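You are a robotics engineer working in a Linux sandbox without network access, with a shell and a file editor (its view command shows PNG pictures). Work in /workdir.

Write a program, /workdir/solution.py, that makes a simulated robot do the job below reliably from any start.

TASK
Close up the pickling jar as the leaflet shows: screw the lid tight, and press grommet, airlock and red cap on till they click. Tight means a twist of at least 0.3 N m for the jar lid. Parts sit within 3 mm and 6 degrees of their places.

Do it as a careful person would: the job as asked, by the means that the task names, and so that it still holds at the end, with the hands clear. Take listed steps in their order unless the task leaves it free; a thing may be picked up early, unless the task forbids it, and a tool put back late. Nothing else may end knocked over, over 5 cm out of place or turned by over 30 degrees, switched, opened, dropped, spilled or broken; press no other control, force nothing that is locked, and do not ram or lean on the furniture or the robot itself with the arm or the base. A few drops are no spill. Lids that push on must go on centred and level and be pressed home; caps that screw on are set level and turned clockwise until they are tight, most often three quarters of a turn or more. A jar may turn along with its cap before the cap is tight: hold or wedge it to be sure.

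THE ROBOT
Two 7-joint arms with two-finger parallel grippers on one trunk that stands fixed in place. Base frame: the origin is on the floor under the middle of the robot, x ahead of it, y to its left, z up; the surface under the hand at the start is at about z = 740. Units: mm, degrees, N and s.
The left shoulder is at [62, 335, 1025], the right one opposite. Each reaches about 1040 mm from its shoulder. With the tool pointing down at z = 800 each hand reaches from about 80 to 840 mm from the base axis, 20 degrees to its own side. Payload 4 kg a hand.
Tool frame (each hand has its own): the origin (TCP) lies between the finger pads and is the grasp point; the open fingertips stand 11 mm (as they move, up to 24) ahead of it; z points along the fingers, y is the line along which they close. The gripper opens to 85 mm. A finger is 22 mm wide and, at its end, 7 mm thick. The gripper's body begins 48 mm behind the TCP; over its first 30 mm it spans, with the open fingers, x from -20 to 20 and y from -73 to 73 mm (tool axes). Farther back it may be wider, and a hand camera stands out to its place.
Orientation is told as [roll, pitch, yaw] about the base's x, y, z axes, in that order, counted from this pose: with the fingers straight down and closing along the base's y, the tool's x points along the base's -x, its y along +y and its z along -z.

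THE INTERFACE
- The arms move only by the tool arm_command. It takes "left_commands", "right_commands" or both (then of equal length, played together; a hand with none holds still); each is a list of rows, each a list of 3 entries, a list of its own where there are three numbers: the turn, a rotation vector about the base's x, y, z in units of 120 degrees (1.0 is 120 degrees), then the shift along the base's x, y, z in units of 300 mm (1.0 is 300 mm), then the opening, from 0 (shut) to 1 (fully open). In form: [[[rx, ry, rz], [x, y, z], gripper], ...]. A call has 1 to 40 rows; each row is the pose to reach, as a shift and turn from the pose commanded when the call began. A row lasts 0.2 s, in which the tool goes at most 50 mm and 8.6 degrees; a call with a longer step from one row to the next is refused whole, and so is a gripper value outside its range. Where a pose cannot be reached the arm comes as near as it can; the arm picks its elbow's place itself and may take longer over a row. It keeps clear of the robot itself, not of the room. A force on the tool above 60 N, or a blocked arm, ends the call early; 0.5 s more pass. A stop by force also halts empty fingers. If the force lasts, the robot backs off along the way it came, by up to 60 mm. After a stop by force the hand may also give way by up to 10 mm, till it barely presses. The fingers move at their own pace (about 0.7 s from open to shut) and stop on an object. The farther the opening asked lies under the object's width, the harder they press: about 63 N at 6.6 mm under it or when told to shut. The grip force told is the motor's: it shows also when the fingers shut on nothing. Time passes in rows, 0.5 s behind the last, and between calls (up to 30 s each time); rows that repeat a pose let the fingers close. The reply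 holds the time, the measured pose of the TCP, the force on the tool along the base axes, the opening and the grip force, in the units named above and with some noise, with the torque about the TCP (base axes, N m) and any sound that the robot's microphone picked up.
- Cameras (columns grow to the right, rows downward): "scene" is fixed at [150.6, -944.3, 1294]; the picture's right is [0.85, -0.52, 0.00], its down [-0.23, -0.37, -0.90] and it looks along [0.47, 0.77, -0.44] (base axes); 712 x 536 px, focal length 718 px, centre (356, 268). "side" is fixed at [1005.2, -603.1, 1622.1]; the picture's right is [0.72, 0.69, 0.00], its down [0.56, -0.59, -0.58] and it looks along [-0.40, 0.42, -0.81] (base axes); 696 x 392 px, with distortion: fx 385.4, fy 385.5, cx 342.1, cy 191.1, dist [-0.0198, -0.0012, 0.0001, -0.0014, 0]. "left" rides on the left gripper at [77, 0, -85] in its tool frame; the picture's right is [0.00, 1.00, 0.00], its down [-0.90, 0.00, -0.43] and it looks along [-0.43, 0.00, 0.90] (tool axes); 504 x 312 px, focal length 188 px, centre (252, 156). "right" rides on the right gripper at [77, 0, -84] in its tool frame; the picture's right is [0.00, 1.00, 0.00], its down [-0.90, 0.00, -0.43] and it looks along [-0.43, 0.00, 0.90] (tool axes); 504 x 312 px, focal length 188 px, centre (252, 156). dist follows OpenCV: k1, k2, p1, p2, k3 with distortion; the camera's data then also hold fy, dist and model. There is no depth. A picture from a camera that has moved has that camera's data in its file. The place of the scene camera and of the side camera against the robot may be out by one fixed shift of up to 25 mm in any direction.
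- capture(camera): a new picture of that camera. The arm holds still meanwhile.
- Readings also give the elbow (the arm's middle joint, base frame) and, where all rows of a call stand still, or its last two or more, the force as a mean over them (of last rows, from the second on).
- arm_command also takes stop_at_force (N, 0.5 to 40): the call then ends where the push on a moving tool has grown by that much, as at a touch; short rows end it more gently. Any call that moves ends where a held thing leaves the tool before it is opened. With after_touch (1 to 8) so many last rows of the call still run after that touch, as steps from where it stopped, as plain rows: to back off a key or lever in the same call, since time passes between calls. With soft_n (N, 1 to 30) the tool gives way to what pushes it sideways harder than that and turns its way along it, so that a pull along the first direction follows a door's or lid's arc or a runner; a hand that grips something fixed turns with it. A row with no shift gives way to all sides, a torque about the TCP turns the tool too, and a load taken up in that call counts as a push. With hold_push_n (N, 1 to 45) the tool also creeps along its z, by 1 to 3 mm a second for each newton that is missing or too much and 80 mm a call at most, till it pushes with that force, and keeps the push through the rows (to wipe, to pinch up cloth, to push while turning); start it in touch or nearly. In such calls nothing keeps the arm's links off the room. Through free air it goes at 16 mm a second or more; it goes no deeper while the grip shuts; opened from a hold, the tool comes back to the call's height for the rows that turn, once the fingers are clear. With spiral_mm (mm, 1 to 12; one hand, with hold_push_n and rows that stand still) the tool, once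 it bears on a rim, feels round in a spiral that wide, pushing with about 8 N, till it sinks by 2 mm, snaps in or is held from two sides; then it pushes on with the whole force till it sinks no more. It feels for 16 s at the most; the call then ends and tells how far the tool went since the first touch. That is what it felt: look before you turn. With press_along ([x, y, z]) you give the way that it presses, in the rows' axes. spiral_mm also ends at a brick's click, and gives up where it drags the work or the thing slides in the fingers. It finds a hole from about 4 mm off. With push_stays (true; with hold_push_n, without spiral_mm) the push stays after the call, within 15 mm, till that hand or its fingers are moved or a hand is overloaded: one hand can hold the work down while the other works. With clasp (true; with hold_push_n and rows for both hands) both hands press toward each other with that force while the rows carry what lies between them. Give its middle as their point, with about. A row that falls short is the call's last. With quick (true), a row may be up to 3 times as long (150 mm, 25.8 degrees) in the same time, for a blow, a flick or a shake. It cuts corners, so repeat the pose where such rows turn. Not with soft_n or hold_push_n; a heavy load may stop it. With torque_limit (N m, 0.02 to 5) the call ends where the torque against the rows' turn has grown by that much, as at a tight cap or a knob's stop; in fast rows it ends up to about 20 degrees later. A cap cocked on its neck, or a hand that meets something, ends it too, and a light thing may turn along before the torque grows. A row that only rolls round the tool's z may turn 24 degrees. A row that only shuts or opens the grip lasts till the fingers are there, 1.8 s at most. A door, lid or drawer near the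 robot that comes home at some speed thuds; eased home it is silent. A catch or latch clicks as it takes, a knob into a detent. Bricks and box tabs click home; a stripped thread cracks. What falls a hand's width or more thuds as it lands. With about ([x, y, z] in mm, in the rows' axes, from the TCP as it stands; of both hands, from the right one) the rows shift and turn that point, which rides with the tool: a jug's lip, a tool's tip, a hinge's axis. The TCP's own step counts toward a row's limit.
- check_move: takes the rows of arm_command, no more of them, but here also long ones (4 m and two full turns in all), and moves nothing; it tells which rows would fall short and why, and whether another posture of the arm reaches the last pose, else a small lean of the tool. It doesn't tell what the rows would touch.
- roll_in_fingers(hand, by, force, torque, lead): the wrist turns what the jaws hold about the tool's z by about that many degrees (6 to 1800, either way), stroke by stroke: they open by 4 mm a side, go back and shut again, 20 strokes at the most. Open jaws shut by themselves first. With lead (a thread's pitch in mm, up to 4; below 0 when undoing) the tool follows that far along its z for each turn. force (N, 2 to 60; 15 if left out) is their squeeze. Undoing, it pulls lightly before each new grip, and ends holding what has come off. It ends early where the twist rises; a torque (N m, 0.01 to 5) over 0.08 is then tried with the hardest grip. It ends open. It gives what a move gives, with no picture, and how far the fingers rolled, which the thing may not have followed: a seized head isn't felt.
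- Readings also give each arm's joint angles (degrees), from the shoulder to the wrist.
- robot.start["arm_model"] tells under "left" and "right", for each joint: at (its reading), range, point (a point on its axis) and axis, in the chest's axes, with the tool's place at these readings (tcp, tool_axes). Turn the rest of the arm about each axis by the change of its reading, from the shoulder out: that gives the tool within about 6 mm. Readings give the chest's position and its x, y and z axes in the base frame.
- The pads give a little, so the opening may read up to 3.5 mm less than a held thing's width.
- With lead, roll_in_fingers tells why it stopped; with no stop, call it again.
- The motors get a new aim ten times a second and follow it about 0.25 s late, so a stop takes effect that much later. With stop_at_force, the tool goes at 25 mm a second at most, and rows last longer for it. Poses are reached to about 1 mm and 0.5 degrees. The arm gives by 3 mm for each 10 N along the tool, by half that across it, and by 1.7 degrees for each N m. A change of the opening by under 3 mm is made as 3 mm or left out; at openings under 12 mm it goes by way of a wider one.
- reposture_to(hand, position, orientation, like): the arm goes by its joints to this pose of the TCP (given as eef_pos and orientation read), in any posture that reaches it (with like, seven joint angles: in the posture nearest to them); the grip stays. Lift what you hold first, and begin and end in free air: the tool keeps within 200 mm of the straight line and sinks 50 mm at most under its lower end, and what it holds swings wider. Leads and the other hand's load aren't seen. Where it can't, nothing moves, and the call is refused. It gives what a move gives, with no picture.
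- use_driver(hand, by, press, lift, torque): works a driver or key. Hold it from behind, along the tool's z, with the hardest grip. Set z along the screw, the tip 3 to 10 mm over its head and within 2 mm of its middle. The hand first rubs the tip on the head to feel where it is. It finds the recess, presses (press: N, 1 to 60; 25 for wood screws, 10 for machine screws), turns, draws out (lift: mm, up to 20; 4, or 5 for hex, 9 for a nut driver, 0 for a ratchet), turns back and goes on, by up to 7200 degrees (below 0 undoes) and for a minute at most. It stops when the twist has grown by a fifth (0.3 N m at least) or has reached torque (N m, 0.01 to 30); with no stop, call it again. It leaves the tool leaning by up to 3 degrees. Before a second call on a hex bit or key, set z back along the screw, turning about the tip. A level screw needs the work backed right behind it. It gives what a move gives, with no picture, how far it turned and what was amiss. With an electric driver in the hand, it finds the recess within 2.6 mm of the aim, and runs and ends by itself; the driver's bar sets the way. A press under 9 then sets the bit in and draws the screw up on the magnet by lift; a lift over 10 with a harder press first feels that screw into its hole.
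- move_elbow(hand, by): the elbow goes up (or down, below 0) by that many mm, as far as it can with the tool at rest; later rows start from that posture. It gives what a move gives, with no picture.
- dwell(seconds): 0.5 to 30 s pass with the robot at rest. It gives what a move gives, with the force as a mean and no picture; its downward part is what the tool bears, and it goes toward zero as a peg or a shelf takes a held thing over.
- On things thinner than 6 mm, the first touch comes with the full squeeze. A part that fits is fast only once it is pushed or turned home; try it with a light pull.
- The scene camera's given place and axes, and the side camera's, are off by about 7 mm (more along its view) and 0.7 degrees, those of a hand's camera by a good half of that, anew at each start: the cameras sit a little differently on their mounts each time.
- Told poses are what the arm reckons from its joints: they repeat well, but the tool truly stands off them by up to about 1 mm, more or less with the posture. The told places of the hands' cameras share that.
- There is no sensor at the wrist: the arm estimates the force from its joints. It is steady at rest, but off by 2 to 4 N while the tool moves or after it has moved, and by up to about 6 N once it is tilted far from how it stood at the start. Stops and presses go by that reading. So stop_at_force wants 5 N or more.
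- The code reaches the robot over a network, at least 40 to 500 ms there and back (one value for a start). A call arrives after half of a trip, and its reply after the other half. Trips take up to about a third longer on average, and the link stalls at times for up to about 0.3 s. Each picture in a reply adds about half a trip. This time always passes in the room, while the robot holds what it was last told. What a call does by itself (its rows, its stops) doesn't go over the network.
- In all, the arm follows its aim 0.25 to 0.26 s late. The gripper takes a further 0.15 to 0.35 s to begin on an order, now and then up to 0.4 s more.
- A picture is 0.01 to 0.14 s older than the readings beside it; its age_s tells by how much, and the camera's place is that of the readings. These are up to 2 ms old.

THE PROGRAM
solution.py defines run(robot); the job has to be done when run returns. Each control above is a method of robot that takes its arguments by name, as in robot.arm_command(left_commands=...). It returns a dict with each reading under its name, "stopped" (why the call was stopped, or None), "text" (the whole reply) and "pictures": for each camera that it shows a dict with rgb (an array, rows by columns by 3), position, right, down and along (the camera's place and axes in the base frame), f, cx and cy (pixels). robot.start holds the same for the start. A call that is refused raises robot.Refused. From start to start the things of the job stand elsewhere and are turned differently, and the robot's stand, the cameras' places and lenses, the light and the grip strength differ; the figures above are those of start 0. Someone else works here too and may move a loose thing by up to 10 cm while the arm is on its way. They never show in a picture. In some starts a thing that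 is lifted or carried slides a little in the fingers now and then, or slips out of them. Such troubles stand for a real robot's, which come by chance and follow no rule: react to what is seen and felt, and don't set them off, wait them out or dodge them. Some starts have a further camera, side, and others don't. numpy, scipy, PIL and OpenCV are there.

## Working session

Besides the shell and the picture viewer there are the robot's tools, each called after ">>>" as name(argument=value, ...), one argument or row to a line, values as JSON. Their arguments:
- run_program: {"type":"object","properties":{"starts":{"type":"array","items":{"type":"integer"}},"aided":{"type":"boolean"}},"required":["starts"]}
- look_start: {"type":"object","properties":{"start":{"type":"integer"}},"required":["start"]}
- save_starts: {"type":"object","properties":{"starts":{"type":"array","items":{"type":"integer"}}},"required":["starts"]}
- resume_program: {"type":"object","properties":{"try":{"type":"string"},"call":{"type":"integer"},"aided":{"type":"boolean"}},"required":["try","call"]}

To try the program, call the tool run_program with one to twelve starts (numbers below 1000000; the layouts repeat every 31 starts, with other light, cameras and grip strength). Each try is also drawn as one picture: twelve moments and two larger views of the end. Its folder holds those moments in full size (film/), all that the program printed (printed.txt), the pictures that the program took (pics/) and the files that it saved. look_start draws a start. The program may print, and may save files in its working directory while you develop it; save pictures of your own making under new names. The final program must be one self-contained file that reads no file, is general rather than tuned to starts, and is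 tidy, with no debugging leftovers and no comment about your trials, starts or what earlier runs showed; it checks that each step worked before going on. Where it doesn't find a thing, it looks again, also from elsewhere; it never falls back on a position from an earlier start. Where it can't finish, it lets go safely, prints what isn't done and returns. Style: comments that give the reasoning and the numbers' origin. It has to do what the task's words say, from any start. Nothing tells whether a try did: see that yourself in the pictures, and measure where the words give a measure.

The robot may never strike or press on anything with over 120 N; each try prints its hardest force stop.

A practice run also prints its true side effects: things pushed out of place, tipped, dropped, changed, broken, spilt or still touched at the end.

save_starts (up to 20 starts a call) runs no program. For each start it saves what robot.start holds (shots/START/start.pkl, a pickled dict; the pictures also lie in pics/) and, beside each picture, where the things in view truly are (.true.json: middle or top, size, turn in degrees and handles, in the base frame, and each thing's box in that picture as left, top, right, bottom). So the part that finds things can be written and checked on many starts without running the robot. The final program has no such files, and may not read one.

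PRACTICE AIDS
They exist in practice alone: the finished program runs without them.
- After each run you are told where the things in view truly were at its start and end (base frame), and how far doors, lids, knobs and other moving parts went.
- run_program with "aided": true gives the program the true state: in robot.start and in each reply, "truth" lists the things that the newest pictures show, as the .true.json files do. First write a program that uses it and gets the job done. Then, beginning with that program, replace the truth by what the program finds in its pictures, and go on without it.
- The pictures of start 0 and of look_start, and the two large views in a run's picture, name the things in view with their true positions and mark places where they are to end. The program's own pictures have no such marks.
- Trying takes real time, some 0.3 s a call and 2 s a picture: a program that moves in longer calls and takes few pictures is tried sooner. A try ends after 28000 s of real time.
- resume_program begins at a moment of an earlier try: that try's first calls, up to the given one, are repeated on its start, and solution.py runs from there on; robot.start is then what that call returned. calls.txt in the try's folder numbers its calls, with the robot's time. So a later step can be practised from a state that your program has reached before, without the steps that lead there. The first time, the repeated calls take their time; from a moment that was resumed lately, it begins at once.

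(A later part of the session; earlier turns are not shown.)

```bash
cd /workdir; cat src/arms.py; cat src/dev.py; cat mk.sh
```

```text
# ------------------------------------------------------------------ the arms

SHOULDERS = {'left': np.array([62.0, 335.0, 1025.0]), 'right': np.array([62.0, -335.0, 1025.0])}
OTHER = {'left': 'right', 'right': 'left'}
WRIST_TO_TCP = 309.5    # both from the arm model; a straight arm spans 735 from shoulder to wrist,
REACH = 718.0           # and the last 17 mm are left out because the elbow gets too fast there
FOLDED = 290.0          # the elbow is at its end at 243
UPPER_ARM, FOREARM = 420.8, 314.3
FULL_OPENING = 85.0

Pose = namedtuple('Pose', 'place axes')


class Trouble(Exception):
    """A step did not go as planned; the text says what was seen or felt."""


def leaning(lean, azimuth):
    """Tool axes with the fingers tipped from straight down toward an azimuth and the camera on top."""
    return turn(azimuth * UP) @ turn([0, -lean, 0]) @ np.diag([1.0, -1.0, -1.0])


def moved(pose, shift):
    return Pose(pose.place + shift, pose.axes)


def backed(pose, distance):
    return moved(pose, -distance * pose.axes[:, 2])


def stretch(hand, pose):
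    return norm(pose.place - WRIST_TO_TCP * pose.axes[:, 2] - SHOULDERS[hand])


def within_reach(hand, pose):
    """The pose, shifted level toward or away from the shoulder as far as the arm needs."""
    arm = pose.place - WRIST_TO_TCP * pose.axes[:, 2] - SHOULDERS[hand]
    flat = arm * [1, 1, 0]
    nearest, farthest = (np.sqrt(max(span ** 2 - arm[2] ** 2, 0)) for span in (FOLDED, REACH))
    return moved(pose, unit(flat) * (np.clip(norm(flat), nearest, farthest) - norm(flat)))


def wrist_bend(hand, pose):
    """Joint 6 with the elbow up. Near zero the wrist is singular, and the arm can come out of it twisted."""
    arm = pose.place - WRIST_TO_TCP * pose.axes[:, 2] - SHOULDERS[hand]
    at_wrist = np.arccos(np.clip((FOREARM ** 2 + arm @ arm - UPPER_ARM ** 2) / (2 * FOREARM * norm(arm)), -1, 1))
    sideways = unit(np.cross(UP, arm))
    forearm = turn(np.degrees(at_wrist) * sideways) @ arm
    return angle(forearm, pose.axes[:, 2]) * np.sign(np.cross(forearm, pose.axes[:, 2]) @ sideways)


def lean_and_twist(hand, pose):
    """The tool's lean (a rotation vector), and its twist from 'camera away from the shoulder'.

    Joint 7 ends at 175 degrees either side of that, so no move may twist through 180.
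    """
    lean = unit(np.cross(-UP, pose.axes[:, 2])) * angle(-UP, pose.axes[:, 2])
    twist = heading(turn(-lean) @ pose.axes[:, 0]) - heading(pose.place - SHOULDERS[hand])
    return lean, (twist + 180) % 360 - 180


def line(hand, start, goal, step=40.0):
    """Rows from one pose to another, each under the interface's 50 mm and 8.6 degrees."""
    ends = []
    for pose in (start, goal):
        lean, twist = lean_and_twist(hand, pose)
        ends.append(np.r_[pose.place, lean, twist + heading(pose.place - SHOULDERS[hand])])
    way = ends[1] - ends[0]
    count = int(max(norm(way[:3]) / step, (norm(way[3:6]) + abs(way[6])) / 8)) + 1
    return [Pose(row[:3], turn(row[3:6]) @ leaning(0, row[6])) for row in np.linspace(*ends, count + 1)[1:]]


def turn_between(first, second):
    return Rotation.from_matrix(second @ first.T).as_rotvec(degrees=True)


class Arms:
    """The robot's calls in terms of poses. Rows start from the measured pose, so errors do not add up."""

    def __init__(self, robot):
        self.robot, self.reading = robot, robot.start
        self.asked = {hand: FULL_OPENING for hand in SHOULDERS}
        self.clicks = 0

    def call(self, control, **arguments):
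        """Make a call and count the fits that are home: one snaps in, and pops if it comes out."""
        try:
            reply = getattr(self.robot, control)(**arguments)
        except self.robot.Refused as refusal:
            raise Trouble(f'the robot refused a call ({refusal})') from None
        heard = str(reply.get('heard'))
        self.clicks += heard.count('snap') - heard.count('pop')
        return reply

    def move(self, control, **arguments):
        """Make a call that moves; returns why it ended early, or None."""
        self.reading = self.call(control, **arguments)
        return self.reading['stopped'] or next((key for key in self.reading if 'out of reach' in key), None)

    def read(self, hand, what):
        return np.array(self.reading[f'{hand}_{what}'], float)

    def pose(self, hand):
        axes = Rotation.from_euler('xyz', self.read(hand, 'orientation'), degrees=True).as_matrix() @ DOWN_AXES
        return Pose(self.read(hand, 'eef_pos'), axes)

    def width(self, hand):
        return float(np.clip(self.read(hand, 'grip_width'), 0, FULL_OPENING))

    def rows(self, hand, poses, start):
        opening = min(self.asked[hand] / FULL_OPENING, 1.0)
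        return {f'{hand}_commands': [[(turn_between(start.axes, pose.axes) / 120).tolist(),
                                      ((pose.place - start.place) / 300).tolist(), opening] for pose in poses]}

    def follow(self, hand, poses, **limits):
        """Play the poses; returns why that ended early, or None. A call turns less than half a turn."""
        start, poses = self.pose(hand), list(poses)
        while poses:
            count = next((i for i, pose in enumerate(poses)
                          if i == 40 or norm(turn_between(start.axes, pose.axes)) > 155), len(poses))
            ended = self.move('arm_command', **self.rows(hand, poses[:count], start), **limits)
            if ended and (limits or 'left the tool' not in ended):
                return ended
            if ended:
                # That stop also comes when a part only shifts between the pads. The grip is checked on arrival.
                start = self.pose(hand)
                poses = poses[1 + np.argmin([norm(pose.place - start.place) / 5 + norm(turn_between(start.axes, pose.axes))
                                             for pose in poses[:count]]):]
                poses = poses and line(hand, start, poses[0]) + poses[1:]
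            else:
                start, poses = poses[count - 1], poses[count:]
        return None

    def go(self, hand, poses):
        """A move through free air, with a last still row so that a picture may follow."""
        ended = self.follow(hand, poses + poses[-1:])
        if ended:
            raise Trouble(f'a move of the {hand} hand ended early ({ended})')

    def straight(self, hand, goal, step=20.0):
        self.go(hand, line(hand, self.pose(hand), goal, step))

    def feel(self, hand, goal, step):
        """Move till the tool touches something or arrives; returns the distance that is left.

        The force estimate drifts by up to 4 N in a move, so a stop at 6 N counts only if one at 9 N confirms it.
        """
        for force in (6, 9):
            ended = self.follow(hand, line(hand, self.pose(hand), goal, step), stop_at_force=force)
            if not ended:
                return 0.0
            if 'as much as was asked' not in ended:
                break
        return norm(goal.place - self.pose(hand).place)

    def nudge(self, hand, shift=np.zeros(3), twist=np.zeros(3)):
        """Change the commanded pose a little, keeping whatever load the arm bears, and rest there."""
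        here, count = self.pose(hand), int(max(norm(shift) / 20, norm(twist) / 8)) + 1
        shares = [*np.arange(1, count + 1) / count, 1, 1]
        return self.follow(hand, [Pose(here.place + share * shift, turn(share * twist) @ here.axes) for share in shares])

    def grip(self, hand, opening):
        if abs(opening - self.asked[hand]) > 0.5:
            self.asked[hand] = opening
            self.follow(hand, [self.pose(hand)])

    def untwist(self, hand, place):
        """Go by the joints to a place, fingers down, in the posture with the elbow up and joint 7 mid-range."""
        self.move('reposture_to', hand=hand, position=list(map(float, place)), orientation=[0, 0, 180],
                  like=[0, 25, 0, 80, 0, 75, 0])

    def twisted(self, hand):
        return np.abs(self.read(hand, 'joint angles')[[2, 4]]).max() > 60

    def can_follow(self, hand, poses):
        poses = poses[::-(len(poses) // 40 + 1)][::-1]
        reply = self.call('check_move', **self.rows(hand, poses, self.pose(hand)))
        return not any('would fall short' in key for key in reply)


# ------------------------------------------------------------------ keeping clear

# What is fixed on the bench, as boxes (x, y and z ranges) from the foot of the jar, whose holder is screwed down.
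FURNITURE = np.array([
    [(-58, 58), (-58, 58), (-50, 26)],          # the holder
    [(-41, 41), (-41, 41), (-50, 95)],          # the jar below its neck
    [(122, 400), (-900, 440), (150, 268)],      # the leaflets, whose tops overhang
    [(150, 400), (-900, 440), (-50, 268)],
    [(-36, 16), (-800, -475), (-50, 92)],       # the water filter's cartridges
    [(-155, -90), (-800, -515), (-50, 118)],    # its spout and fittings
    [(-137, -73), (-800, -500), (-50, 9)]], float)


@lru_cache(maxsize=None)
def hand_points(width):
    """Points 25 mm apart or less all over the hand, and the room each wants: more, the farther from the tips."""
    points = []
    for (first, second, third, fourth), other_side in hand_pieces(width):
        sizes = (norm(other_side[0] - first), norm(second - first), norm(fourth - first))
        for a, b, c in product(*(np.linspace(0, 1, int(size / 25) + 2) for size in sizes)):
            if {a, b, c} & {0, 1}:
                points.append((1 - c) * (first + b * (second - first)) + c * (fourth + b * (third - fourth))
                              + a * (other_side[0] - first))
    points = np.array(points)
    return points, np.clip(1.5 + 0.12 * (tip_ahead(width) - points[:, 2]), 1.5, 10)


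def placed(points, poses):
    return np.array([pose.place + points @ pose.axes.T for pose in poses])


# ======== DEV LOGGING
import pickle, os, time, traceback, zlib
np.set_printoptions(suppress=True, linewidth=200)
_NM={'weight':'glass weight','gasket':'jar gasket','lid':'jar lid','grommet':'grommet','airlock':'airlock','cup':'float cup','cap':'airlock cap','neck':'pickling jar'}
_D=dict(views=[],truth={},t=0,n=0,ctx=[])
def _r(v,k=1): return '['+','.join(f'{x:.{k}f}' for x in np.ravel(v))+']'
def L(*a):
    with open('dbg.txt','a') as f: print(f"{_D['t']:.0f}s #{_D['n']}",*a,file=f)
def _b(b):
    if b is None: return 'None'
    t=_D['truth'].get(_NM[b.name]); s=f"{b.name} {_r(b.centre)} tilt {angle(b.axis,UP):.1f} sup {b.support:.2f}/{b.seen}"
    if t: s+=f" ERR {_r(b.centre-np.array(t['centre'])-(b.name=='neck')*46*UP)} ttilt {t['tilt']}"
    return s
class _Robot:
    def __init__(s,robot): s.robot=robot; s.start=robot.start; s.Refused=robot.Refused
    def __getattr__(s,name):
        def call(**k):
            r=getattr(s.robot,name)(**k); _D['n']+=1; _D['t']=r.get('time_s',_D['t'])
            for t in r.get('truth') or []: _D['truth'][t['name']]=t
            if name in('capture','check_move') and r.get('heard'): L('HEARD in',name,r['heard'])
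            if name=='capture': _D['pic']=r['pictures'][k['camera']]; _D['seen']=r.get('truth'); return r
            if name=='check_move':
                x=[str(v)[:150] for a,v in r.items() if 'would fall' in a]
                if x: L('  . check',x)
                return r
            h=k.get('hand') or ('left' if 'left_commands' in k else 'right'); rows=k.get(h+'_commands',[])
            x={a[:40]:str(b)[:110] for a,b in r.items() if b is not None and (a in('stopped','heard') or 'reach' in a)}
            L('  .',h[0],len(rows),_r(r[h+'_eef_pos']),_r(r[h+'_orientation']),'F',_r(r[h+'_contact_force']),'Tz',r[h+'_torque'][2],'w',r[h+'_grip_width'],r[h+'_grip_force'],'q',_r(r[h+'_joint angles'],0),x or '')
            if r.get('heard'): L('HEARD',r['heard'],'F',_r(r[h+'_contact_force']))
            if name=='reposture_to' and _D['n']>2: L('-- untwist',h)
            return r
        return call
def _wrap(name,after=None,before=None):
    f=getattr(Job,name)
    def g(self,*a,**k):
        _D['ctx'].append(name+' '+' '.join(x if isinstance(x,str) else x.name for x in a if isinstance(x,(str,Body))))
        if before: before(self,*a)
        try: r=f(self,*a,**k)
        except Trouble as e:
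            if not getattr(e,'told',0): L('TROUBLE in',name,e,''); e.told=1
            raise
        finally: _D['ctx'].pop()
        if after: after(self,r,*a)
        return r
    setattr(Job,name,g)
def _look(self,v,hand):
    _D['views'].append(dict(tag=' '.join(_D['ctx'][-2:-1])+f" {_D['t']:.0f}s",ctx=list(_D['ctx']),cam=hand,pic=_D['pic'],left=tuple(self.arms.pose('left')),right=tuple(self.arms.pose('right')),w={h:self.arms.width(h) for h in OTHER},truth=_D['seen'],mount=self.mounts[hand],hiding=[(b.name,b.centre.copy(),b.axis.copy(),b.squash) for b in v.hiding]))
_wrap('look',_look); _wrap('take')
_wrap('get_ready',lambda s,r:L('mounts',*[_r(m) for m in s.mounts.values()]))
_wrap('search',lambda s,r,names:[L('found',_b(b)) for b in [s.stack['neck']]+[s.loose.get(n) for n in names]])
_wrap('locate',lambda s,r,name,hand:L('located',hand,len(r),_b(s.loose[name]),f'open {open_end(s.loose[name],r):.2f}' if name=='cup' else ''))
_wrap('choose',lambda s,g,*a:L('grasp',g.hand,f'cost {g.cost:.1f} slant {g.slant} lean {angle(g.pose.axes[:,2],-UP):.0f} twist {lean_and_twist(g.hand,g.pose)[1]:.0f} open {g.opening} w {g.grip.width}'))
_wrap('close_on',lambda s,r,b,g:L('take',r,'w',s.arms.width(g.hand),'f',s.arms.read(g.hand,'grip_force'),_r(s.held[g.hand].centre) if r else ''))
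_wrap('refit',lambda s,r,h,v:L('refit',len(v),_b(s.in_hand(h).fit(v,(2.5,),loose=(.01,.01))),'tool',_r(s.held[h].centre),f'{angle(s.held[h].axis,-UP):.1f}'))
_wrap('line_up',lambda s,r,n,own,side:L('line_up',n,'rim',_r(s.rim),'true',_D['truth'].get(_NM[n],{}).get('centre'),'side',_r(side.place-s._p),'sup',*[f'{Body(n,s.stack[n].centre).fit(v,(2.5,),loose=(.01,.01)).support:.2f}' for v in(own,[side])]),lambda s,n,own,side:setattr(s,'_p',side.place))
_wrap('set_in',lambda s,r,n,h:L('set_in',n,f'gap {s.in_hand(h).centre[2]-s.rim[2]-PARTS[n].seat:.1f}','F',_r(s.arms.read(h,'contact_force'))))
_wrap('press',lambda s,r,h,c:L('pressed',s.arms.clicks,'of',c))
_wrap('inspect',lambda s,r,n,*a:L('inspect',r[1],_b(_D['best']),'off',_r(_D['best'].centre-s.rim-PARTS[n].seat*UP)))
_wrap('put_down',None,lambda s,h:L('-- put_down',h))
_wrap('tighten',lambda s,r,h,i,t:L('tight',r,f'idle {i:.2f}'))
for _n in('hand_over','turn_lid','press_on','survey','lift_off','retrieve'): _wrap(_n,None,lambda s,*a,n=_n:L('--',n))
_wrap('assemble',None,lambda s,n:L('=====',n))
_fit=Body.fit
def fit(self,*a,**k):
    r=_fit(self,*a,**k)
    if _D['ctx'] and _D['ctx'][-1].startswith('inspect') and (_D.get('bn')!=_D['n'] or r.support>_D['best'].support): _D['best']=r; _D['bn']=_D['n']
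    return r
Body.fit=fit
_run=run
def run(robot):
    t0=time.process_time()
    try: _run(_Robot(robot))
    except Exception: L(traceback.format_exc()); print('CRASH',traceback.format_exc()[-300:])
    finally: L('cpu',round(time.process_time()-t0)); pickle.dump(_D['views'],open('log.pkl','wb'))
_S=int(os.getcwd().split('start')[-1]) if 'start' in os.getcwd() else -1
_FLIP={1024:('gasket','cap'),1026:('lid','cup'),1028:('cap','weight')}.get(_S,())
_as=Job.assemble
def assemble(self,name):
    if name=='weight':
        for n in _FLIP:
            try: L('== flip',n); self.put_down(self.hand_over(self.pick_up(n))); del self.loose[n]
            except Trouble: self.empty_hands()
        if _FLIP: self.search(list(PARTS))
    return _as(self,name)
Job.assemble=assemble
#!/bin/bash
cd /workdir; cat src/eye.py src/find.py src/arms.py src/job.py > solution.py; for f in "$@"; do cat src/$f.py >> solution.py; done; python -m py_compile solution.py && wc -l solution.py
```

```bash
cd /workdir; sed -n 1,400p src/job.py
```

```text
# ------------------------------------------------------------------ the parts

# width: the diameter taken; ask: the opening asked for; zone: where that diameter lies along the axis;
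# level: how far along the axis the pads reach; slant: the most that the fingers may differ from the axis;
# aside: how far off the axis the grip lies. The gasket is taken by its wall, so that it stays round.
Grip = namedtuple('Grip', 'width ask zone level slant aside', defaults=[0])
# seat: height of the part's middle over the jar's rim; base: what it is lined up with; slack: how far above its
# seat it may be let go; top: the grip for setting it in; under: a grip from its other end, along the reversed axis.
Part = namedtuple('Part', 'label seat base slack top under')
PARTS = {
    'weight': Part('glass weight', -12, 'neck', 4, Grip(15.5, 0, (-3, 11), -0.5, 40), Grip(49, 0, (3, 11), -1, 30)),
    'gasket': Part('gasket', -1, 'neck', 7, Grip(11, 0, (-5, 5), -2.5, 30, 23.5), Grip(7, 0, (-3, 5), -2, 30, 21)),
    'lid': Part('lid', 13, 'gasket', 4, Grip(38, 0, (2, 17), 4, 40), Grip(67, 0, (-1, 17), 3, 30)),
    'grommet': Part('grommet', 21.5, 'lid', 6, Grip(23, 19, (1, 8.5), 0, 80), Grip(16, 12.5, (-1, 8.5), 0.5, 30)),
    'airlock': Part('airlock', 45.5, 'grommet', 5, Grip(33.5, 0, (-15, 39), -3, 110), Grip(8.4, 0, (16, 39), 22, 30)),
    'cup': Part('float cup', 58.5, 'lid', 32, Grip(21, 18, (-16, 16), 6, 100), Grip(21, 18, (-16, 16), 5, 100)),
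    'cap': Part('red cap', 82.5, 'lid', 4, Grip(41, 0, (-5, 5), -3.5, 40), Grip(41, 0, (-5, 5), -3.5, 30)),
}
PUSH_FITS = ('grommet', 'airlock', 'cap')
ATTEMPTS = 6
JAR_HEIGHT = 115.0
LID_PITCH, LID_TRAVEL = 4.0, 8.0
TABLE_EDGE = 500.0
WORK_AREA = ((480, 826), (-700, 380))

Grasp = namedtuple('Grasp', 'cost hand grip slant side opening pose')


def grasp_pose(body, grip, slant, side, opening, floor):
    """The tool's pose for a grip, drawn back as far as the floor demands."""
    axis = body.axis if grip is PARTS[body.name].top else -body.axis
    side = unit(side - (side @ axis) * axis)
    sin, cos = np.sin(np.radians(slant)), np.cos(np.radians(slant))
    x, z = sin * axis + cos * side, sin * side - cos * axis
    axes = np.c_[x, np.cross(z, x), z]
    closed = min(grip.width, grip.ask or grip.width)
    tip = tip_ahead(closed)
    # The pad's leading corner lies half a pad (11 mm) short of the axis from above, and 8 mm past it from the side.
    corner = body.centre + grip.level * axis + (19 * slant / 90 - 11) * side + grip.aside * axes[:, 1]
    pose = Pose(corner + 11 * x - tip * z, axes)
    if z[2] < -0.5:
        sunk = max(np.max(floor + room - placed(points, [pose])[0, :, 2])
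                   for points, room in (hand_points(round(closed)), hand_points(round(opening))))
        pose = backed(pose, max(sunk, 0) / -z[2])
    return pose


def between_pads(body, grip, pose):
    """How many mm of the grip's zone, along the part's axis, the pads cover when they close at a pose."""
    axis = body.axis if grip is PARTS[body.name].top else -body.axis
    core = (body.centre + np.outer(np.arange(*grip.zone, 0.5), axis) - pose.place) @ pose.axes
    return 0.5 * np.sum((np.abs(core[:, 0]) < 10.5) & (core[:, 2] < tip_ahead(grip.ask or grip.width) - 1))


class Job:
    def __init__(self, robot):
        self.arms = Arms(robot)
        self.mounts = {hand: np.zeros(6) for hand in SHOULDERS}
        self.table, self.rim = 740.0, None
        self.loose = {}     # parts lying about, as last seen
        self.stack = {}     # the neck and what is on it
        self.held = {}      # hand: the part in that hand's tool frame
        self.taken = {}     # hand: the grasp it holds that part with
        self.vacated = []   # parts as they lay before they were picked from the table
        self.mistaken = []  # what looked like a part from afar, but not from near
        self.clicks = 0     # the count of clicks at which the part being fitted is home
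        self.stations = cycle(((620, 10), (560, 25), (660, 15)))

    # -------------------------------------------------------------- looking

    def look(self, hand):
        picture = self.arms.call('capture', camera=hand)['pictures'][hand]
        hands = [(*self.arms.pose(h), self.arms.width(h)) for h in (hand, OTHER[hand])]
        view = View(picture, hands, self.mounts[hand], self.table)
        view.hiding = [*self.stack.values(), *(self.in_hand(h) for h in self.held)]
        return view

    def in_hand(self, hand):
        """Where the held part is now. The grommet is squashed between the pads."""
        part, (place, axes) = self.held[hand], self.arms.pose(hand)
        squashed = max(1 - self.arms.width(hand) / self.taken[hand].grip.width, 0) * (part.name == 'grommet')
        return Body(part.name, place + axes @ part.centre, axes @ part.axis,
                    np.eye(3) - squashed * np.outer(axes[:, 1], axes[:, 1]))

    def hold(self, hand, body):
        """Note a part's pose in a hand. Flat pads keep a round part midway between them and parallel to them."""
        place, axes = self.arms.pose(hand)
        free = [1, bool(self.taken[hand].grip.aside), 1]
        self.held[hand] = Body(body.name, (body.centre - place) @ axes * free, body.axis @ axes * free)

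    def get_ready(self):
        """Bring each arm into the posture with joint 7 mid-range, and find how its camera sits."""
        for hand, side in (('left', 1), ('right', -1)):
            self.arms.untwist(hand, [480, 300 * side, 1000])
        for hand, y in (('left', 90), ('right', -350)):
            views = []
            for shift in (0, -70, 70):
                # At this lean the fingers show against the table top.
                self.travel(hand, Pose(np.array([640, y + shift, 985]), leaning(55, 0)))
                views.append(self.look(hand))
                self.mounts[hand], share = calibrate(views)
                if share > 0.8:
                    break

    def survey(self, x, lean):
        """Four pictures from about 320 mm above the table, which cover all that the hands can reach."""
        views = []
        for hand, stops in (('right', (-240, -460)), ('left', (-20, 200))):
            for y in stops:
                self.travel(hand, Pose(np.array([x, y, 985]), leaning(lean, 0)))
                views.append(self.look(hand))
            self.park(hand)
        return views

    def search(self, names):
        """Survey the table till the jar and the first of these parts are found, each time from other places."""
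        for _ in range(3):
            views = self.survey(*next(self.stations))
            if self.rim is None:
                self.find_jar(views)
            if self.rim is None:
                continue
            for name in names:
                body = self.loose.get(name) or self.find_part(name, views, WORK_AREA)
                if body:
                    self.loose[name] = body
            if names[0] in self.loose:
                return
            self.mistaken = []
        raise Trouble('it is nowhere to be seen' if self.stack else 'the jar is nowhere to be seen')

    def find_part(self, name, views, area):
        def clearance(points):
            return np.min([self.clearance(points, name), *(body.distance(points) for body in self.mistaken if body.name == name)], axis=0)

        return find(name, views, self.table, area, clearance)

    def find_jar(self, views):
        for spot, _ in spots('pickles', views, self.table, WORK_AREA, PATCHES['pickles'])[:1]:
            level = self.table + JAR_HEIGHT - half_height('neck')
            neck = max((Body('neck', [spot[0] + x, spot[1] + y, level]).fit(views, loose=(8, 0.3))
                        for x, y in product((-10, 0, 10), (-24, -12, 0, 12, 24))), key=lambda body: body.support)
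            if neck.support > 0.2:
                self.stack['neck'] = Body('neck', neck.centre)
                self.rim = neck.centre + half_height('neck') * UP
                self.table = self.rim[2] - JAR_HEIGHT

    def vantage(self, hand, body, views):
        """A pose from which the hand's camera sees a part about 35 degrees off the vertical, and from a new side."""
        forward = heading(body.centre - SHOULDERS[hand])
        points, room = hand_points(FULL_OPENING)
        choices = []
        for bearing, lean, height in product(range(90, 271, 45), (10, 25, 40, 55), (180, 240)):
            way = toward(forward + bearing)
            eye, axes = body.centre + 130 * way + height * UP, leaning(lean, forward)
            pose = Pose(eye - axes @ CAMERA_PLACE, axes)
            right, down, along = CAMERA_AXES @ ((body.centre - eye) @ axes)
            in_view = abs(right) < along and -0.65 * along < down < 0.08 * along + 0.25 * abs(right)
            if in_view and FOLDED < stretch(hand, pose) < REACH:
                cost = 10 * max(np.max(room + 15 - self.clearance(placed(points, [pose]), body.name)), 0)
                cost += 3 * max(15 - self.clearance(np.linspace(body.centre + 0.15 * (eye - body.centre), eye, 20), body.name).min(), 0)
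                cost += sum(40 * max(way @ unit((view.place - body.centre) * [1, 1, 0]), 0) for view in views)
                cost += norm(pose.place - self.arms.pose(hand).place) / 20 + height / 6 + lean / 5
                cost += max(25 - wrist_bend(hand, pose), 0)
                cost -= 60 * abs(way @ body.axis) * (body.name == 'cup' and abs(open_end(body, views)) < 0.05)
                choices.append((cost, pose))
        if not choices:
            raise Trouble('it lies out of reach')
        return min(choices, key=lambda choice: choice[0])[1]

    def locate(self, name, hand):
        """Look at a loose part from two sides. Pictures from before somebody moved it are dropped."""
        self.park(OTHER[hand])
        if self.arms.twisted(hand):
            self.park(hand)
        self.arms.asked[hand] = FULL_OPENING
        views = []
        for _ in range(6):
            body = self.loose[name]
            self.travel(hand, self.vantage(hand, body, views))
            view = self.look(hand)
            views.append(view)
            if not self.still_there(body, view):
                views, body = [view], self.find_part(name, [view], around(body.centre, 140))
            elif len(views) > 1:
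                body = self.find_part(name, views, around(body.centre, 40))
            if not body:
                self.mistaken.append(self.loose.pop(name))
                raise Trouble('it is not where it was seen')
            self.loose[name] = body
            if len(views) > 2 or len(views) == 2 and (name != 'cup' or abs(open_end(body, views)) > 0.05):
                return views
        raise Trouble('it does not show twice in the same place')

    @staticmethod
    def still_there(body, view):
        again = Body(body.name, body.centre, body.axis).fit([view], (5, 4, 3, 2.5), loose=(2, 4))
        return again.support > 0.5 * body.support and norm(np.cross(again.centre - body.centre, unit(body.centre - view.place))) < 5

    # -------------------------------------------------------------- moving about

    def clearance(self, points, but=None):
        """How far each point is from the bench's furniture, the jar and the loose parts."""
        if self.rim is None:
            return points[..., 2] - self.table - JAR_HEIGHT
        foot = self.rim - JAR_HEIGHT * UP
        gaps = [outside(np.abs(points - foot - box.mean(1)) - (box[:, 1] - box[:, 0]) / 2) for box in FURNITURE]
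        gaps += [body.distance(points) for body in (*self.loose.values(), *self.stack.values()) if body.name != but]
        return np.min(gaps, axis=0)

    def route(self, hand, start, goal, load=None):
        """Rows that rise, cross and come down, drawn back toward the shoulder if that keeps them clearer."""
        points, _ = hand_points(round(max(self.arms.asked[hand], self.arms.width(hand))))
        if load:
            points = np.vstack([points, load.skin()])
        best = None
        for pull, rise in sorted(product((0, 70, 140), range(0, 281, 40)), key=lambda pair: 1.5 * pair[0] + pair[1]):
            level = min(start.place[2], goal.place[2]) + rise
            corners = [within_reach(hand, moved(end, max(level - end.place[2], 0) * UP
                                                - pull * toward(heading(end.place - SHOULDERS[hand])))) for end in (start, goal)]
            poses = []
            for first, second in zip([start, *corners], [*corners, goal]):
                # The motors run 0.25 s late, so a corner is only turned cleanly if its row is repeated.
                poses += [within_reach(hand, pose) for pose in line(hand, first, second)] + [second]
            poses = poses[:-1]
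            world = placed(points, [start, *poses])
            # The board's peg, 34 high, has the table's colour and is not looked for: it is flown over everywhere.
            gaps = np.minimum(self.clearance(world), world[..., 2] - self.table - 25).min(1)
            gone = np.array([[norm(pose.place - end.place) for end in (start, goal)] for pose in [start, *poses]])
            wanted = np.minimum(20, (gaps[[0, -1]] - 2 + 0.25 * gone).min(1))
            lacking = max(np.max(wanted - gaps), 0)
            if best is None or lacking < best[0] - 1:
                best = lacking, poses
            if lacking == 0:
                break
        return best[1]

    def travel(self, hand, goal):
        self.arms.go(hand, self.route(hand, self.arms.pose(hand), goal, self.held.get(hand)))

    def park(self, hand):
        """Off the table's front edge, on the hand's own side, where the other arm never comes."""
        home = Pose(np.array([450, 1.15 * SHOULDERS[hand][1], 980]), leaning(25, 0))
        if norm(self.arms.pose(hand).place - home.place) > 20:
            self.travel(hand, home)
        if self.arms.twisted(hand):
            self.arms.untwist(hand, home.place)

    def bearing(self, hand):
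        """The azimuth along which a hand comes to the jar: from its shoulder, but well to its own side."""
        side = np.sign(SHOULDERS[hand][1])
        return -side * max(-side * heading(self.rim - SHOULDERS[hand]), 28)

    def top(self):
        return max(body.heights()[1] for body in self.stack.values())

    def hover(self, name):
        """Where a part's middle is when it hangs 10 mm over what it goes on."""
        return np.array([*self.rim[:2], self.top() + 10 + half_height(name)])

    def upright(self, hand, part, centre):
        """The pose that holds a part, given in the tool frame, upright at a place."""
        closing = np.cross(toward(self.bearing(hand)), UP)
        own = unit(np.array([0, 1, 0]) - part.axis[1] * part.axis)
        axes = np.c_[UP, closing, np.cross(UP, closing)] @ np.array([part.axis, own, np.cross(part.axis, own)])
        return Pose(centre - axes @ part.centre, axes)

    def watch(self, hand, level):
        """Put a hand's camera 185 mm from the jar's axis, at right angles to the working hand.

        At a lean of 85 degrees it sees from 30 mm above its own level to 140 mm below; any lower than
        80 mm over the rim, and the hand would hang among the loose parts.
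        """
        azimuth = -60 * np.sign(SHOULDERS[hand][1])
        axes = leaning(85, azimuth)
        eye = np.array([*self.rim[:2], max(level, self.rim[2] + 80)]) - 185 * toward(azimuth)
        self.arms.asked[hand] = FULL_OPENING
        if norm(self.arms.pose(hand).place + axes @ CAMERA_PLACE - eye) > 22:
            self.travel(hand, Pose(eye - axes @ CAMERA_PLACE, axes))

    # -------------------------------------------------------------- picking up

    def grasps(self, body, grips, hands=tuple(SHOULDERS), suits=lambda pose: True):
        """All ways to take a part, cheapest first. Costs count about a point for each mm of lacking room."""
        part, floor, found = PARTS[body.name], self.floor_under(body), []
        for grip in grips:
            axis = body.axis if grip is part.top else -body.axis
            steepest = np.cross(axis, np.cross(axis, UP)) if abs(axis[2]) < 0.99 else across(axis)[0]
            for slant, roll in product(range(10, grip.slant + 1, 10), range(0, 360, 15)):
                side = turn(roll * axis) @ unit(steepest)
                for spare in (14, 7):
                    opening = min(grip.width + spare, FULL_OPENING)
                    lean = angle(np.sin(np.radians(slant)) * side - np.cos(np.radians(slant)) * axis, -UP)
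                    if lean > (50 if floor < self.table + 12 else 60) and not self.held:
                        continue
                    pose = grasp_pose(body, grip, slant, side, opening, floor)
                    contact = between_pads(body, grip, pose)
                    if contact < 2.5 or not suits(pose):
                        continue
                    points, room = hand_points(round(opening))
                    costs = {hand: self.strain(hand, body, pose, grip is part.top) for hand in hands}
                    if min(costs.values()) < np.inf:
                        way_in = placed(points, [backed(pose, back) for back in (0, 20, 50)])
                        lacking = np.max(room + 3 - self.clearance(way_in, body.name))
                        cost = 4 * max(lacking - 3, 0) + max(lacking, 0) + 20 / contact + (14 - spare) / 2
                        cost += (lean / 25) ** 2 * (not self.held) + (slant / 60) ** 2
                        found += [Grasp(cost + strain, hand, grip, slant, side, opening, pose) for hand, strain in costs.items()]
        return sorted((grasp for grasp in found if grasp.cost < np.inf), key=lambda grasp: grasp.cost)

    def floor_under(self, body):
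        """The level that the fingers must stay above.

        A tilted part leans on a board's edge from the table. On the jar, fingers pass inside the neck
        for the weight and outside the airlock for the cap, and would land on the stack for any other part.
        """
        floor = max(body.heights()[0] - 2.5 * (body.name == 'weight'), self.table - 1) - 0.5
        if self.on_jar(body) and body.name not in ('weight', 'cap'):
            return max(floor, self.top())
        return floor

    def strain(self, hand, body, pose, onward):
        """What it costs an arm to take a part so and, if it goes onward, to hold it over the jar."""
        spans = [stretch(hand, pose), stretch(hand, backed(pose, 50))]
        if onward:
            part = Body(body.name, (body.centre - pose.place) @ pose.axes, body.axis @ pose.axes)
            spans.append(stretch(hand, self.upright(hand, part, self.hover(body.name))))
        twist = abs(lean_and_twist(hand, pose)[1])
        if max(spans) > REACH or min(spans) < FOLDED or twist > 172:
            return np.inf
        return max(max(spans) - 690, 0) / 10 + (twist / 70) ** 2 + max(twist - 150, 0) / 4

    def choose(self, body, grasps):
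        """The cheapest of the grasps that the robot agrees it can reach."""
        tried = []
        for grasp in grasps:
            hand = grasp.hand
            if any(hand == other.hand and norm(turn_between(grasp.pose.axes, other.pose.axes)) < 14 for other in tried):
                continue
            near = backed(grasp.pose, 50)
            if self.arms.can_follow(hand, self.route(hand, self.arms.pose(hand), near) + line(hand, near, grasp.pose)):
                return grasp
            tried.append(grasp)
            if len(tried) == 12:
                break
        raise Trouble('no grip on it can be reached')

    def go_near(self, grasp):
        self.arms.asked[grasp.hand] = grasp.opening
        self.travel(grasp.hand, backed(grasp.pose, 50))

    def take(self, body, grasp, views):
        """Go near, look once more, and close on the part. False if the fingers met something first."""
        self.go_near(grasp)
        view = self.look(grasp.hand)
        if not self.still_there(body, view):
            raise Trouble('it moved while the hand was on its way')
        body = squared(Body(body.name, body.centre, body.axis).fit([*views, view], (3, 2.5, 2.5), loose=(3, 5)))
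        pose = grasp_pose(body, grasp.grip, grasp.slant, grasp.side, grasp.opening, self.floor_under(body))
        return self.close_on(body, grasp._replace(pose=pose))

    def close_on(self, body, grasp):
        hand, arms = grasp.hand, self.arms
        arms.straight(hand, backed(grasp.pose, 40))
        if arms.feel(hand, grasp.pose, 5) > 1:
            # A finger has come down on something, mostly a board; it will do if the pads are deep enough by then.
            arms.nudge(hand, -2 * grasp.pose.axes[:, 2])
            if between_pads(body, grasp.grip, arms.pose(hand)) < min(0.5 * between_pads(body, grasp.grip, grasp.pose), 5):
                arms.straight(hand, backed(grasp.pose, 50))
                return False
        arms.grip(hand, grasp.grip.ask)
        self.taken[hand] = grasp
        if not self.gripping(hand):
            width = arms.width(hand)
            self.let_go(hand, 0)
            raise Trouble(f'the fingers closed to {width:.0f} mm without it')
        self.loose.pop(body.name, None)
        self.hold(hand, body)
        return True

    def gripping(self, hand):
        """Whether the fingers press on something of the right size; the pads give by up to 3.5 mm."""
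        grip, width = self.taken[hand].grip, self.arms.width(hand)
        return self.arms.read(hand, 'grip_force') > 0.5 and (grip.ask or grip.width) - 4 < width < grip.width + 3

    def options(self, body, onward):
        """A part that goes onward to the jar is taken by its wrong end only if there is no other way."""
        part = PARTS[body.name]
        return onward and self.grasps(body, [part.top]) or self.grasps(body, [part.top, part.under])

    def pick_up(self, name, onward=True):
        """Take a part from the table, after moving a neighbour that a finger would land on; returns the hand."""
        rough = self.options(squared(self.loose[name]), onward)
        hand = rough[0].hand if rough else nearest_hand(self.loose[name].centre)
        views = self.locate(name, hand)
        body = squared(self.loose[name])
        grasps = sorted(self.options(body, onward), key=lambda grasp: grasp.cost + 2 * (grasp.hand != hand))
        for _ in range(4):
            grasp = self.choose(body, grasps)
```

```bash
cd /workdir; sed -n 400,810p src/job.py
```

```text
            grasp = self.choose(body, grasps)
            fingers = placed(hand_points(round(grasp.opening))[0], [grasp.pose])
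            for other in self.loose.values():
                if onward and other.name != name and other.distance(fingers).min() < -1:
                    self.put_down(self.pick_up(other.name, onward=False))
                    raise Trouble(f'the {PARTS[other.name].label} had to be moved first')
            self.park(OTHER[grasp.hand])
            if self.take(body, grasp, views):
                self.vacated.append(body)
                return grasp.hand
            # A board's edge or the peg is under a finger: come in another way, best turned by 30 degrees.
            grasps = sorted((other._replace(cost=other.cost + 15 * (abs(other.pose.axes[:, 1] @ grasp.pose.axes[:, 1]) > 0.87))
                             for other in grasps if norm(turn_between(other.pose.axes, grasp.pose.axes)) > 8),
                            key=lambda other: other.cost)
        raise Trouble('something is in the way of the fingers')

    def lift_off(self, body):
        """Take a part that sits wrongly on the jar and draw it up, unless it holds fast."""
        grasp = self.choose(body, self.grasps(body, [PARTS[body.name].top], [nearest_hand(self.rim)]))
        hand = grasp.hand
        if not self.take(body, grasp, [self.look(OTHER[hand])]):
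            raise Trouble('the fingers do not get round it')
        rise = max(self.hover(body.name)[2] - body.centre[2], 5)
        if self.arms.feel(hand, moved(self.arms.pose(hand), rise * UP), 2.5) > 3:
            self.let_go(hand)
            raise Trouble('it sticks')
        return hand

    def put_down(self, hand):
        """Lay the held part in a free place, on its end or its side, whichever keeps the fingers steeper."""
        part = self.held[hand]
        lean = (np.degrees(np.arctan2(part.axis[0], -part.axis[2])) + 45) % 90 - 45
        points, _ = hand_points(FULL_OPENING)
        # Where a wide part has lain flat there is surely no board's edge and no peg; elsewhere there may be.
        places = [(body.centre, 15 - body.solids[0][2] / 2 * (abs(body.axis[2]) == 1)) for body in self.vacated]
        places += [(np.array([x, y, self.table]), 20) for x, y in product((570, 630), range(-420, 241, 60))]
        choices = []
        for spot, doubt in places:
            axes = leaning(lean, heading(spot - SHOULDERS[hand]))
            body = Body(part.name, spot, axes @ part.axis)
            pose = Pose(spot + (self.table - 1 - body.heights()[0]) * UP - axes @ part.centre, axes)
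            room = min(self.clearance(np.vstack([body.skin(), *placed(points, [pose])])).min(), spot[0] - TABLE_EDGE, 30)
            choices.append((max(stretch(hand, moved(pose, 40 * UP)) - REACH, 0) + doubt - room, pose))
        pose = min(choices, key=lambda choice: choice[0])[1]
        self.park(OTHER[hand])
        self.travel(hand, moved(pose, 40 * UP))
        self.arms.feel(hand, pose, 4)
        self.loose[part.name] = self.in_hand(hand)
        self.let_go(hand)

    def empty_hands(self):
        for hand in list(self.held):
            if self.gripping(hand):
                self.put_down(hand)
            else:
                self.let_go(hand)

    def hand_over(self, giver):
        """Turn a part over: the other hand takes it from the far end, with its fingers across the giver's."""
        arms, taker, part = self.arms, OTHER[giver], PARTS[self.held[giver].name]
        # The hands face each other, both tipped up by half the giver's slant, with their wrists 230 mm over the table.
        onward, tipped = -90 * np.sign(SHOULDERS[giver][1]), self.taken[giver].slant / 2
        meeting = np.array([590, 0, self.table + 230 + WRIST_TO_TCP * np.sin(np.radians(tipped))])
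        axes = leaning(90 + tipped, onward)
        self.travel(giver, Pose(meeting - axes @ self.held[giver].centre, axes))
        # From straight ahead the part is lost against the black hand; from above it shows against the table.
        arms.asked[taker] = FULL_OPENING
        self.travel(taker, Pose(meeting + 75 * toward(onward) + 35 * UP, leaning(40, onward + 180)))
        self.refit(giver, [self.look(giver), self.look(taker)])
        body, closing = self.in_hand(giver), arms.pose(giver).axes[:, 1]
        grip = part.top if body.axis @ toward(onward) > 0 else part.under
        grasp = self.choose(body, self.grasps(body, [grip], [taker], lambda pose: abs(pose.axes[:, 1] @ closing) < 0.15))
        self.go_near(grasp)
        if not self.close_on(body, grasp):
            raise Trouble('the hands touched while passing it')
        self.let_go(giver, 0)
        self.park(giver)
        return taker

    def refit(self, hand, views):
        """Measure the held part anew, since it can slide and turn between the pads, or be the wrong way round.

        A guess has to explain the edges the better, the more it differs from what was known.
        """
        if not self.gripping(hand):
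            raise Trouble('it slipped out of the fingers')
        old, (x, y, z) = self.in_hand(hand), self.arms.pose(hand).axes.T
        changes = [(0, 0), (0, 15), (0, -15), (0, 180), (7 * x, 0), (-7 * x, 0), (7 * z, 0), (-7 * z, 0)]
        guesses = [Body(old.name, old.centre + shift, turn(tilt * y) @ old.axis, old.squash) for shift, tilt in changes]
        body = max((guess.fit(views, loose=(4, 6)) for guess in guesses),
                   key=lambda body: body.support - 0.008 * norm(body.centre - old.centre) - min(0.003 * angle(body.axis, old.axis), 0.1))
        if body.name in ('cup', 'cap') and open_end(body, views) < -0.1:
            body.axis = -body.axis
        if body.support > 0.15:
            self.hold(hand, body)

    def let_go(self, hand, lift=0.5):
        """Open a little and draw back along the fingers, which are beside the part all the way."""
        width = self.taken[hand].grip.width
        self.arms.grip(hand, width + np.clip(width / 2, 5, 12))
        self.held.pop(hand, None)
        here = self.arms.pose(hand)
        self.arms.straight(hand, within_reach(hand, moved(here, 55 * unit(lift * UP - here.axes[:, 2]))), 14)

    # -------------------------------------------------------------- setting in

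    def line_up(self, name, own, side):
        """Measure the jar's axis in the working hand's pictures, and shift the watcher's to agree.

        Each arm is off by about a millimetre, so only what one camera sees of both things counts.
        """
        base, reaches = self.stack[name], (4, 3, 2.5, 2.5)
        near = Body(name, base.centre).fit(own, reaches, loose=(1.0, 0.2))
        both = Body(name, near.centre).fit([*own, side], reaches, loose=(1.0, 0.2))
        shift = np.r_[near.centre[:2], both.centre[2]] - base.centre if near.support > 0.25 else 0
        self.rim = self.rim + shift
        for body in self.stack.values():
            body.centre = body.centre + shift
        far = Body(name, base.centre).fit([side], reaches, loose=(0.7, 0.2))
        side.place = side.place + (base.centre - far.centre) * (far.support > 0.2)

    def aim(self, name, hand):
        """Measure the held part and what it goes on with both cameras, and bring it over that.

        From a little short of the jar, a hand that points down sees past the part; one that lies level
        sees under it from over the jar. There the weight is lost against the neck, which is of the same glass.
        """
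        own, short = [], 15 * UP - 45 * toward(self.bearing(hand))
        for offset in (short, 0, 0, 0)[:1 if name == 'weight' else None]:
            self.travel(hand, within_reach(hand, self.upright(hand, self.held[hand], self.hover(name) + offset)))
            self.watch(OTHER[hand], self.hover(name)[2] + half_height(name) + 5)
            views = [self.look(hand), self.look(OTHER[hand])]
            own = own[:1] + views[:1]
            self.line_up(PARTS[name].base, own, views[1])
            self.refit(hand, views)
            body = self.in_hand(hand)
            if body.axis[2] < 0:
                raise Trouble('it is the wrong way up')
            if norm(body.centre - self.hover(name)) < 3 and angle(body.axis, UP) < 4:
                return
        self.travel(hand, self.upright(hand, self.held[hand], self.hover(name)))

    def set_in(self, name, hand):
        """Lower the held part till it bears. If that is too soon, aim anew, and then try a little to each side."""
        arms, part = self.arms, PARTS[name]
        for aside in ((0, 0, 0), (0, 0, 0), (1.2, 0, 0), (-1.2, 0, 0), (0, 1.2, 0), (0, -1.2, 0)):
            self.aim(name, hand)
            above = self.upright(hand, self.held[hand], self.hover(name) - 5 * UP + aside)
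            for _ in range(2):
                arms.straight(hand, above)
            arms.feel(hand, self.upright(hand, self.held[hand], self.rim + (part.seat - 1.5) * UP + aside), 2.5)
            if not self.gripping(hand):
                raise Trouble('it slipped out of the fingers')
            if self.in_hand(hand).centre[2] - self.rim[2] - part.seat < part.slack:
                return
            arms.straight(hand, moved(above, 5 * UP))
        raise Trouble('it does not go in')

    def come_over(self, hand, level, opening, twist=0):
        """Bring the fingertips 25 mm over a level on the jar's axis, with the other hand watching.

        Returns the pose at that level, which is as upright as the arm can be.
        """
        watcher = OTHER[hand]
        if norm((self.arms.pose(watcher).place - self.rim)[:2]) < 80:
            self.park(watcher)
        if self.arms.twisted(hand):
            self.park(hand)
        self.arms.asked[hand] = opening
        for lean in range(0, 40, 3):
            axes = leaning(lean, heading(self.rim - SHOULDERS[hand])) @ turn(-twist * UP)
            pose = Pose(np.array([*self.rim[:2], level]) - tip_ahead(opening) * axes[:, 2], axes)
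            if stretch(hand, moved(pose, 25 * UP)) < REACH:
                break
        self.travel(hand, moved(pose, 25 * UP))
        self.watch(watcher, level + 10)
        return pose

    def press(self, hand, clicks):
        """Push down 3 mm (3 to 4 N) at a time till the count of clicks is reached, then take the load off.

        The arm twists and drifts sideways under load, which would pry the fit, so each step undoes that.
        """
        arms = self.arms
        arms.nudge(hand)
        axes, rest = arms.pose(hand).axes, arms.read(hand, 'contact_force')
        shift, twist = np.zeros(3), np.zeros(3)
        for _ in range(25):
            push = arms.read(hand, 'contact_force') - rest
            if arms.clicks >= clicks or push[2] > 47:       # push fits take 45 N at most; at 60 the robot stops
                break
            step, undo = np.r_[0.2 * push[:2], -3], 0.5 * turn_between(arms.pose(hand).axes, axes)
            if arms.nudge(hand, step, undo):
                return
            shift, twist = shift + step, twist + undo
        arms.nudge(hand, -shift, -twist)

    def press_on(self, name, clicks):
        """Press the top part home with the fingertips: shut, or spread on the open airlock's rim.

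        A part that is still gripped cannot follow the jerk of the click, and may pop out again.
        """
        hand = nearest_hand(self.rim)
        pose = self.come_over(hand, self.stack[name].heights()[1], 20 if name == 'airlock' else 0)
        self.arms.feel(hand, moved(pose, -3 * UP), 3)
        self.press(hand, clicks)
        self.arms.straight(hand, within_reach(hand, moved(pose, 30 * UP)))
        self.arms.grip(hand, 50)

    def turn_lid(self, sense, strokes):
        """Turn the lid clockwise (sense 1) or back (-1), following its thread; returns the strokes it took.

        A stroke is 270 degrees, which joint 7 can do with 40 to spare at either end. Clockwise it ends when tight.
        """
        arms, hand, grip = self.arms, nearest_hand(self.rim), PARTS['lid'].top
        spread = grip.width + 14
        pose = self.come_over(hand, self.stack['lid'].heights()[1] + 3, spread, 135 * sense)
        lid, _ = self.inspect('lid', hand, -LID_TRAVEL, PARTS['lid'].slack)
        if lid.support < 0.2:
            raise Trouble('it does not show on the jar')
        self.stack['lid'] = Body('lid', [*self.rim[:2], lid.centre[2]])
        pose = Pose(lid.centre + (grip.level + 1) * UP - tip_ahead(grip.width) * pose.axes[:, 2], pose.axes)
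        idle, twists = [], []
        try:
            for stroke in range(1, strokes + 1):
                if arms.feel(hand, pose, 5) > 3:
                    raise Trouble('the fingers do not get round the lid')
                idle.append(arms.read(hand, 'torque')[2])
                arms.grip(hand, 0)
                rows = [Pose(pose.place - LID_PITCH * a / 360 * UP, turn(-a * UP) @ pose.axes) for a in sense * np.arange(10, 271, 10)]
                if sense < 0:
                    arms.follow(hand, rows)
                elif arms.follow(hand, rows, torque_limit=0.35) and self.tighten(hand, np.mean(idle), twists):
                    return stroke
                arms.grip(hand, spread)
                here = arms.pose(hand)
                gone = (sense * (heading(pose.axes[:, 0]) - heading(here.axes[:, 0])) + 45) % 360 - 45
                arms.go(hand, [Pose(here.place, here.axes @ turn(-a * UP)) for a in sense * np.linspace(0, gone, 15)[1:]])
                pose = moved(pose, (here.place[2] - pose.place[2]) * UP)
            if sense > 0:
                raise Trouble('it does not get tight')
            return strokes
        finally:
            arms.grip(hand, spread)
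            arms.straight(hand, moved(arms.pose(hand), 35 * UP))

    def tighten(self, hand, idle, twists):
        """Turn on by degrees till the twist at rest reads 0.6 N m twice: the task's 0.3, and the reading's error.

        A weak grip slides round the lid before that, so 20 readings over 0.4 N m will do as well.
        """
        twists.append(0.0)
        for _ in range(25):
            self.arms.nudge(hand, twist=-0.7 * UP)
            twists.append(self.arms.read(hand, 'torque')[2] - idle)
            tight = min(twists[-2:]) >= 0.6 or np.sum(np.array(twists) > 0.4) >= 20
            if tight:
                break
        self.arms.nudge(hand, twist=1.7 * max(twists[-1], 0) * UP)      # the arm is wound up by 1.7 degrees per N m
        return tight

    # -------------------------------------------------------------- checking

    def inspect(self, name, hand, low, high):
        """The part as both cameras see it, and whether it is level on the jar's axis, so far over its seat."""
        seat = Body(name, self.rim + PARTS[name].seat * UP)
        views = [self.look(hand), self.look(OTHER[hand])]
        if name not in ('gasket', 'lid'):
            self.line_up('lid' if 'lid' in self.stack else 'neck', views[:1], views[1])
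        in_glass = name in ('weight', 'cup')
        for view in views:
            view.hiding = view.hiding * (not in_glass)
        guesses = [Body(name, seat.centre + rise * UP) for rise in np.arange(low, high + 20, 5)]
        body = max((guess.fit(views, loose=(4, 6)) for guess in guesses),
                   key=lambda body: body.support - 0.005 * norm(body.centre - seat.centre))
        off, (_, top, radius) = body.centre - seat.centre, seat.solids[0]
        if in_glass and body.support < 0.35:
            # Through glass its edges hardly show, but its colour does, through the opening.
            uv, _ = views[0].project(seat.centre + top * UP + 0.5 * radius * circle(UP, 16))
            return seat, views[0].sample(views[0].likeness(name), uv).mean() > 0.5
        # The fit's tilt is good to about 2 mm at the rim, which on the grommet is more than 6 degrees.
        level = angle(body.axis, UP) < max(6, 130 / max(radius, half_height(name)))
        return body, body.support > 0.15 and level and norm(off[:2]) < 3 and low - 3 < off[2] < high + 3

    def check_set(self, name, hand):
        """Add a part that was let go to the stack. If it shows on the jar but sits wrongly, it is loose again."""
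        self.stack.pop(name, None)
        body, seated = self.inspect(name, hand, 0, PARTS[name].slack * (name in (*PUSH_FITS, 'lid')))
        if seated:
            self.stack[name] = Body(name, [*self.rim[:2], body.centre[2]])
        elif body.support > 0.3:
            self.loose[name] = body
            raise Trouble('it sits askew')
        else:
            raise Trouble('it does not show on the jar')

    def on_jar(self, body):
        return body.centre[2] > self.rim[2] - 20 and norm((body.centre - self.rim)[:2]) < 30

    def retrieve(self, name):
        """Find a part that was lost, on the jar or else on the table."""
        hand = nearest_hand(self.rim)
        self.come_over(hand, self.hover(name)[2] + half_height(name), 50)
        with suppress(Trouble):
            self.check_set(name, hand)
        if name not in self.stack and name not in self.loose:
            self.search([name])

    # -------------------------------------------------------------- the steps

    def put_on(self, name):
        hand = self.lift_off(self.loose.pop(name)) if self.on_jar(self.loose[name]) else self.pick_up(name)
        if self.taken[hand].grip is PARTS[name].under:
            hand = self.hand_over(hand)
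        self.clicks = self.arms.clicks + 1
        self.set_in(name, hand)
        self.let_go(hand)
        if name == 'cup':
            self.come_over(hand, self.stack['airlock'].heights()[1] + 10, 50)
        self.check_set(name, hand)

    def screw_down(self):
        """A lid that binds before it is down and level is cross-threaded, and is taken back off its thread."""
        hand, strokes = nearest_hand(self.rim), self.turn_lid(1, 6)
        lid, seated = self.inspect('lid', hand, -LID_TRAVEL, -LID_TRAVEL)
        if not seated:
            self.turn_lid(-1, strokes)
            self.check_set('lid', hand)
            raise Trouble('it bound before it was down')
        self.stack['lid'] = Body('lid', [*self.rim[:2], lid.centre[2]])
        self.rim[2] = lid.centre[2] + LID_TRAVEL - PARTS['lid'].seat

    def click_home(self, name):
        if self.arms.clicks < self.clicks:
            self.press_on(name, self.clicks)
        if self.arms.clicks < self.clicks:
            self.check_set(name, nearest_hand(self.rim))
            self.loose[name] = self.stack.pop(name)
            raise Trouble('it does not click')
        self.stack[name] = Body(name, self.rim + PARTS[name].seat * UP)

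    def assemble(self, name):
        """Do one step of the leaflet, going on from wherever a mishap leaves the part."""
        for _ in range(ATTEMPTS):
            try:
                self.empty_hands()
                if name not in self.stack and name not in self.loose:
                    self.retrieve(name)
                if name not in self.stack:
                    self.put_on(name)
                if name == 'lid':
                    self.screw_down()
                elif name in PUSH_FITS:
                    self.click_home(name)
                return True
            except Trouble as trouble:
                print(f'{PARTS[name].label}: {trouble}')
        return False

    def stand_clear(self):
        with suppress(Trouble):
            self.empty_hands()
        for hand in SHOULDERS:
            with suppress(Trouble):
                if hand in self.held:
                    here = self.arms.pose(hand)
                    self.arms.feel(hand, moved(here, (self.table - here.place[2]) * UP), 5)
                    self.let_go(hand)
                self.park(hand)


def nearest_hand(place):
    return min(SHOULDERS, key=lambda hand: norm(SHOULDERS[hand] - place))


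def around(centre, radius):
    return [(c - radius, c + radius) for c in centre[:2]]


def squared(body):
    """A tilt under 6 degrees is within the fit's error, and most parts lie flat."""
    axis = body.axis
    if abs(axis[2]) > np.cos(np.radians(6)):
        axis = np.sign(axis[2]) * UP
    elif abs(axis[2]) < np.sin(np.radians(6)):
        axis = axis * [1, 1, 0]
    flat = Body(body.name, body.centre, axis, body.squash)
    flat.support = body.support
    return flat


def run(robot):
    job, steps = Job(robot), list(PARTS)
    try:
        job.get_ready()
        job.search(steps)
        while steps and job.assemble(steps[0]):
            steps.pop(0)
    except Trouble as trouble:
        print(trouble)
    job.stand_clear()
    print('Not done: ' + ', '.join(PARTS[name].label for name in steps) if steps else 'The jar is closed up.')
```

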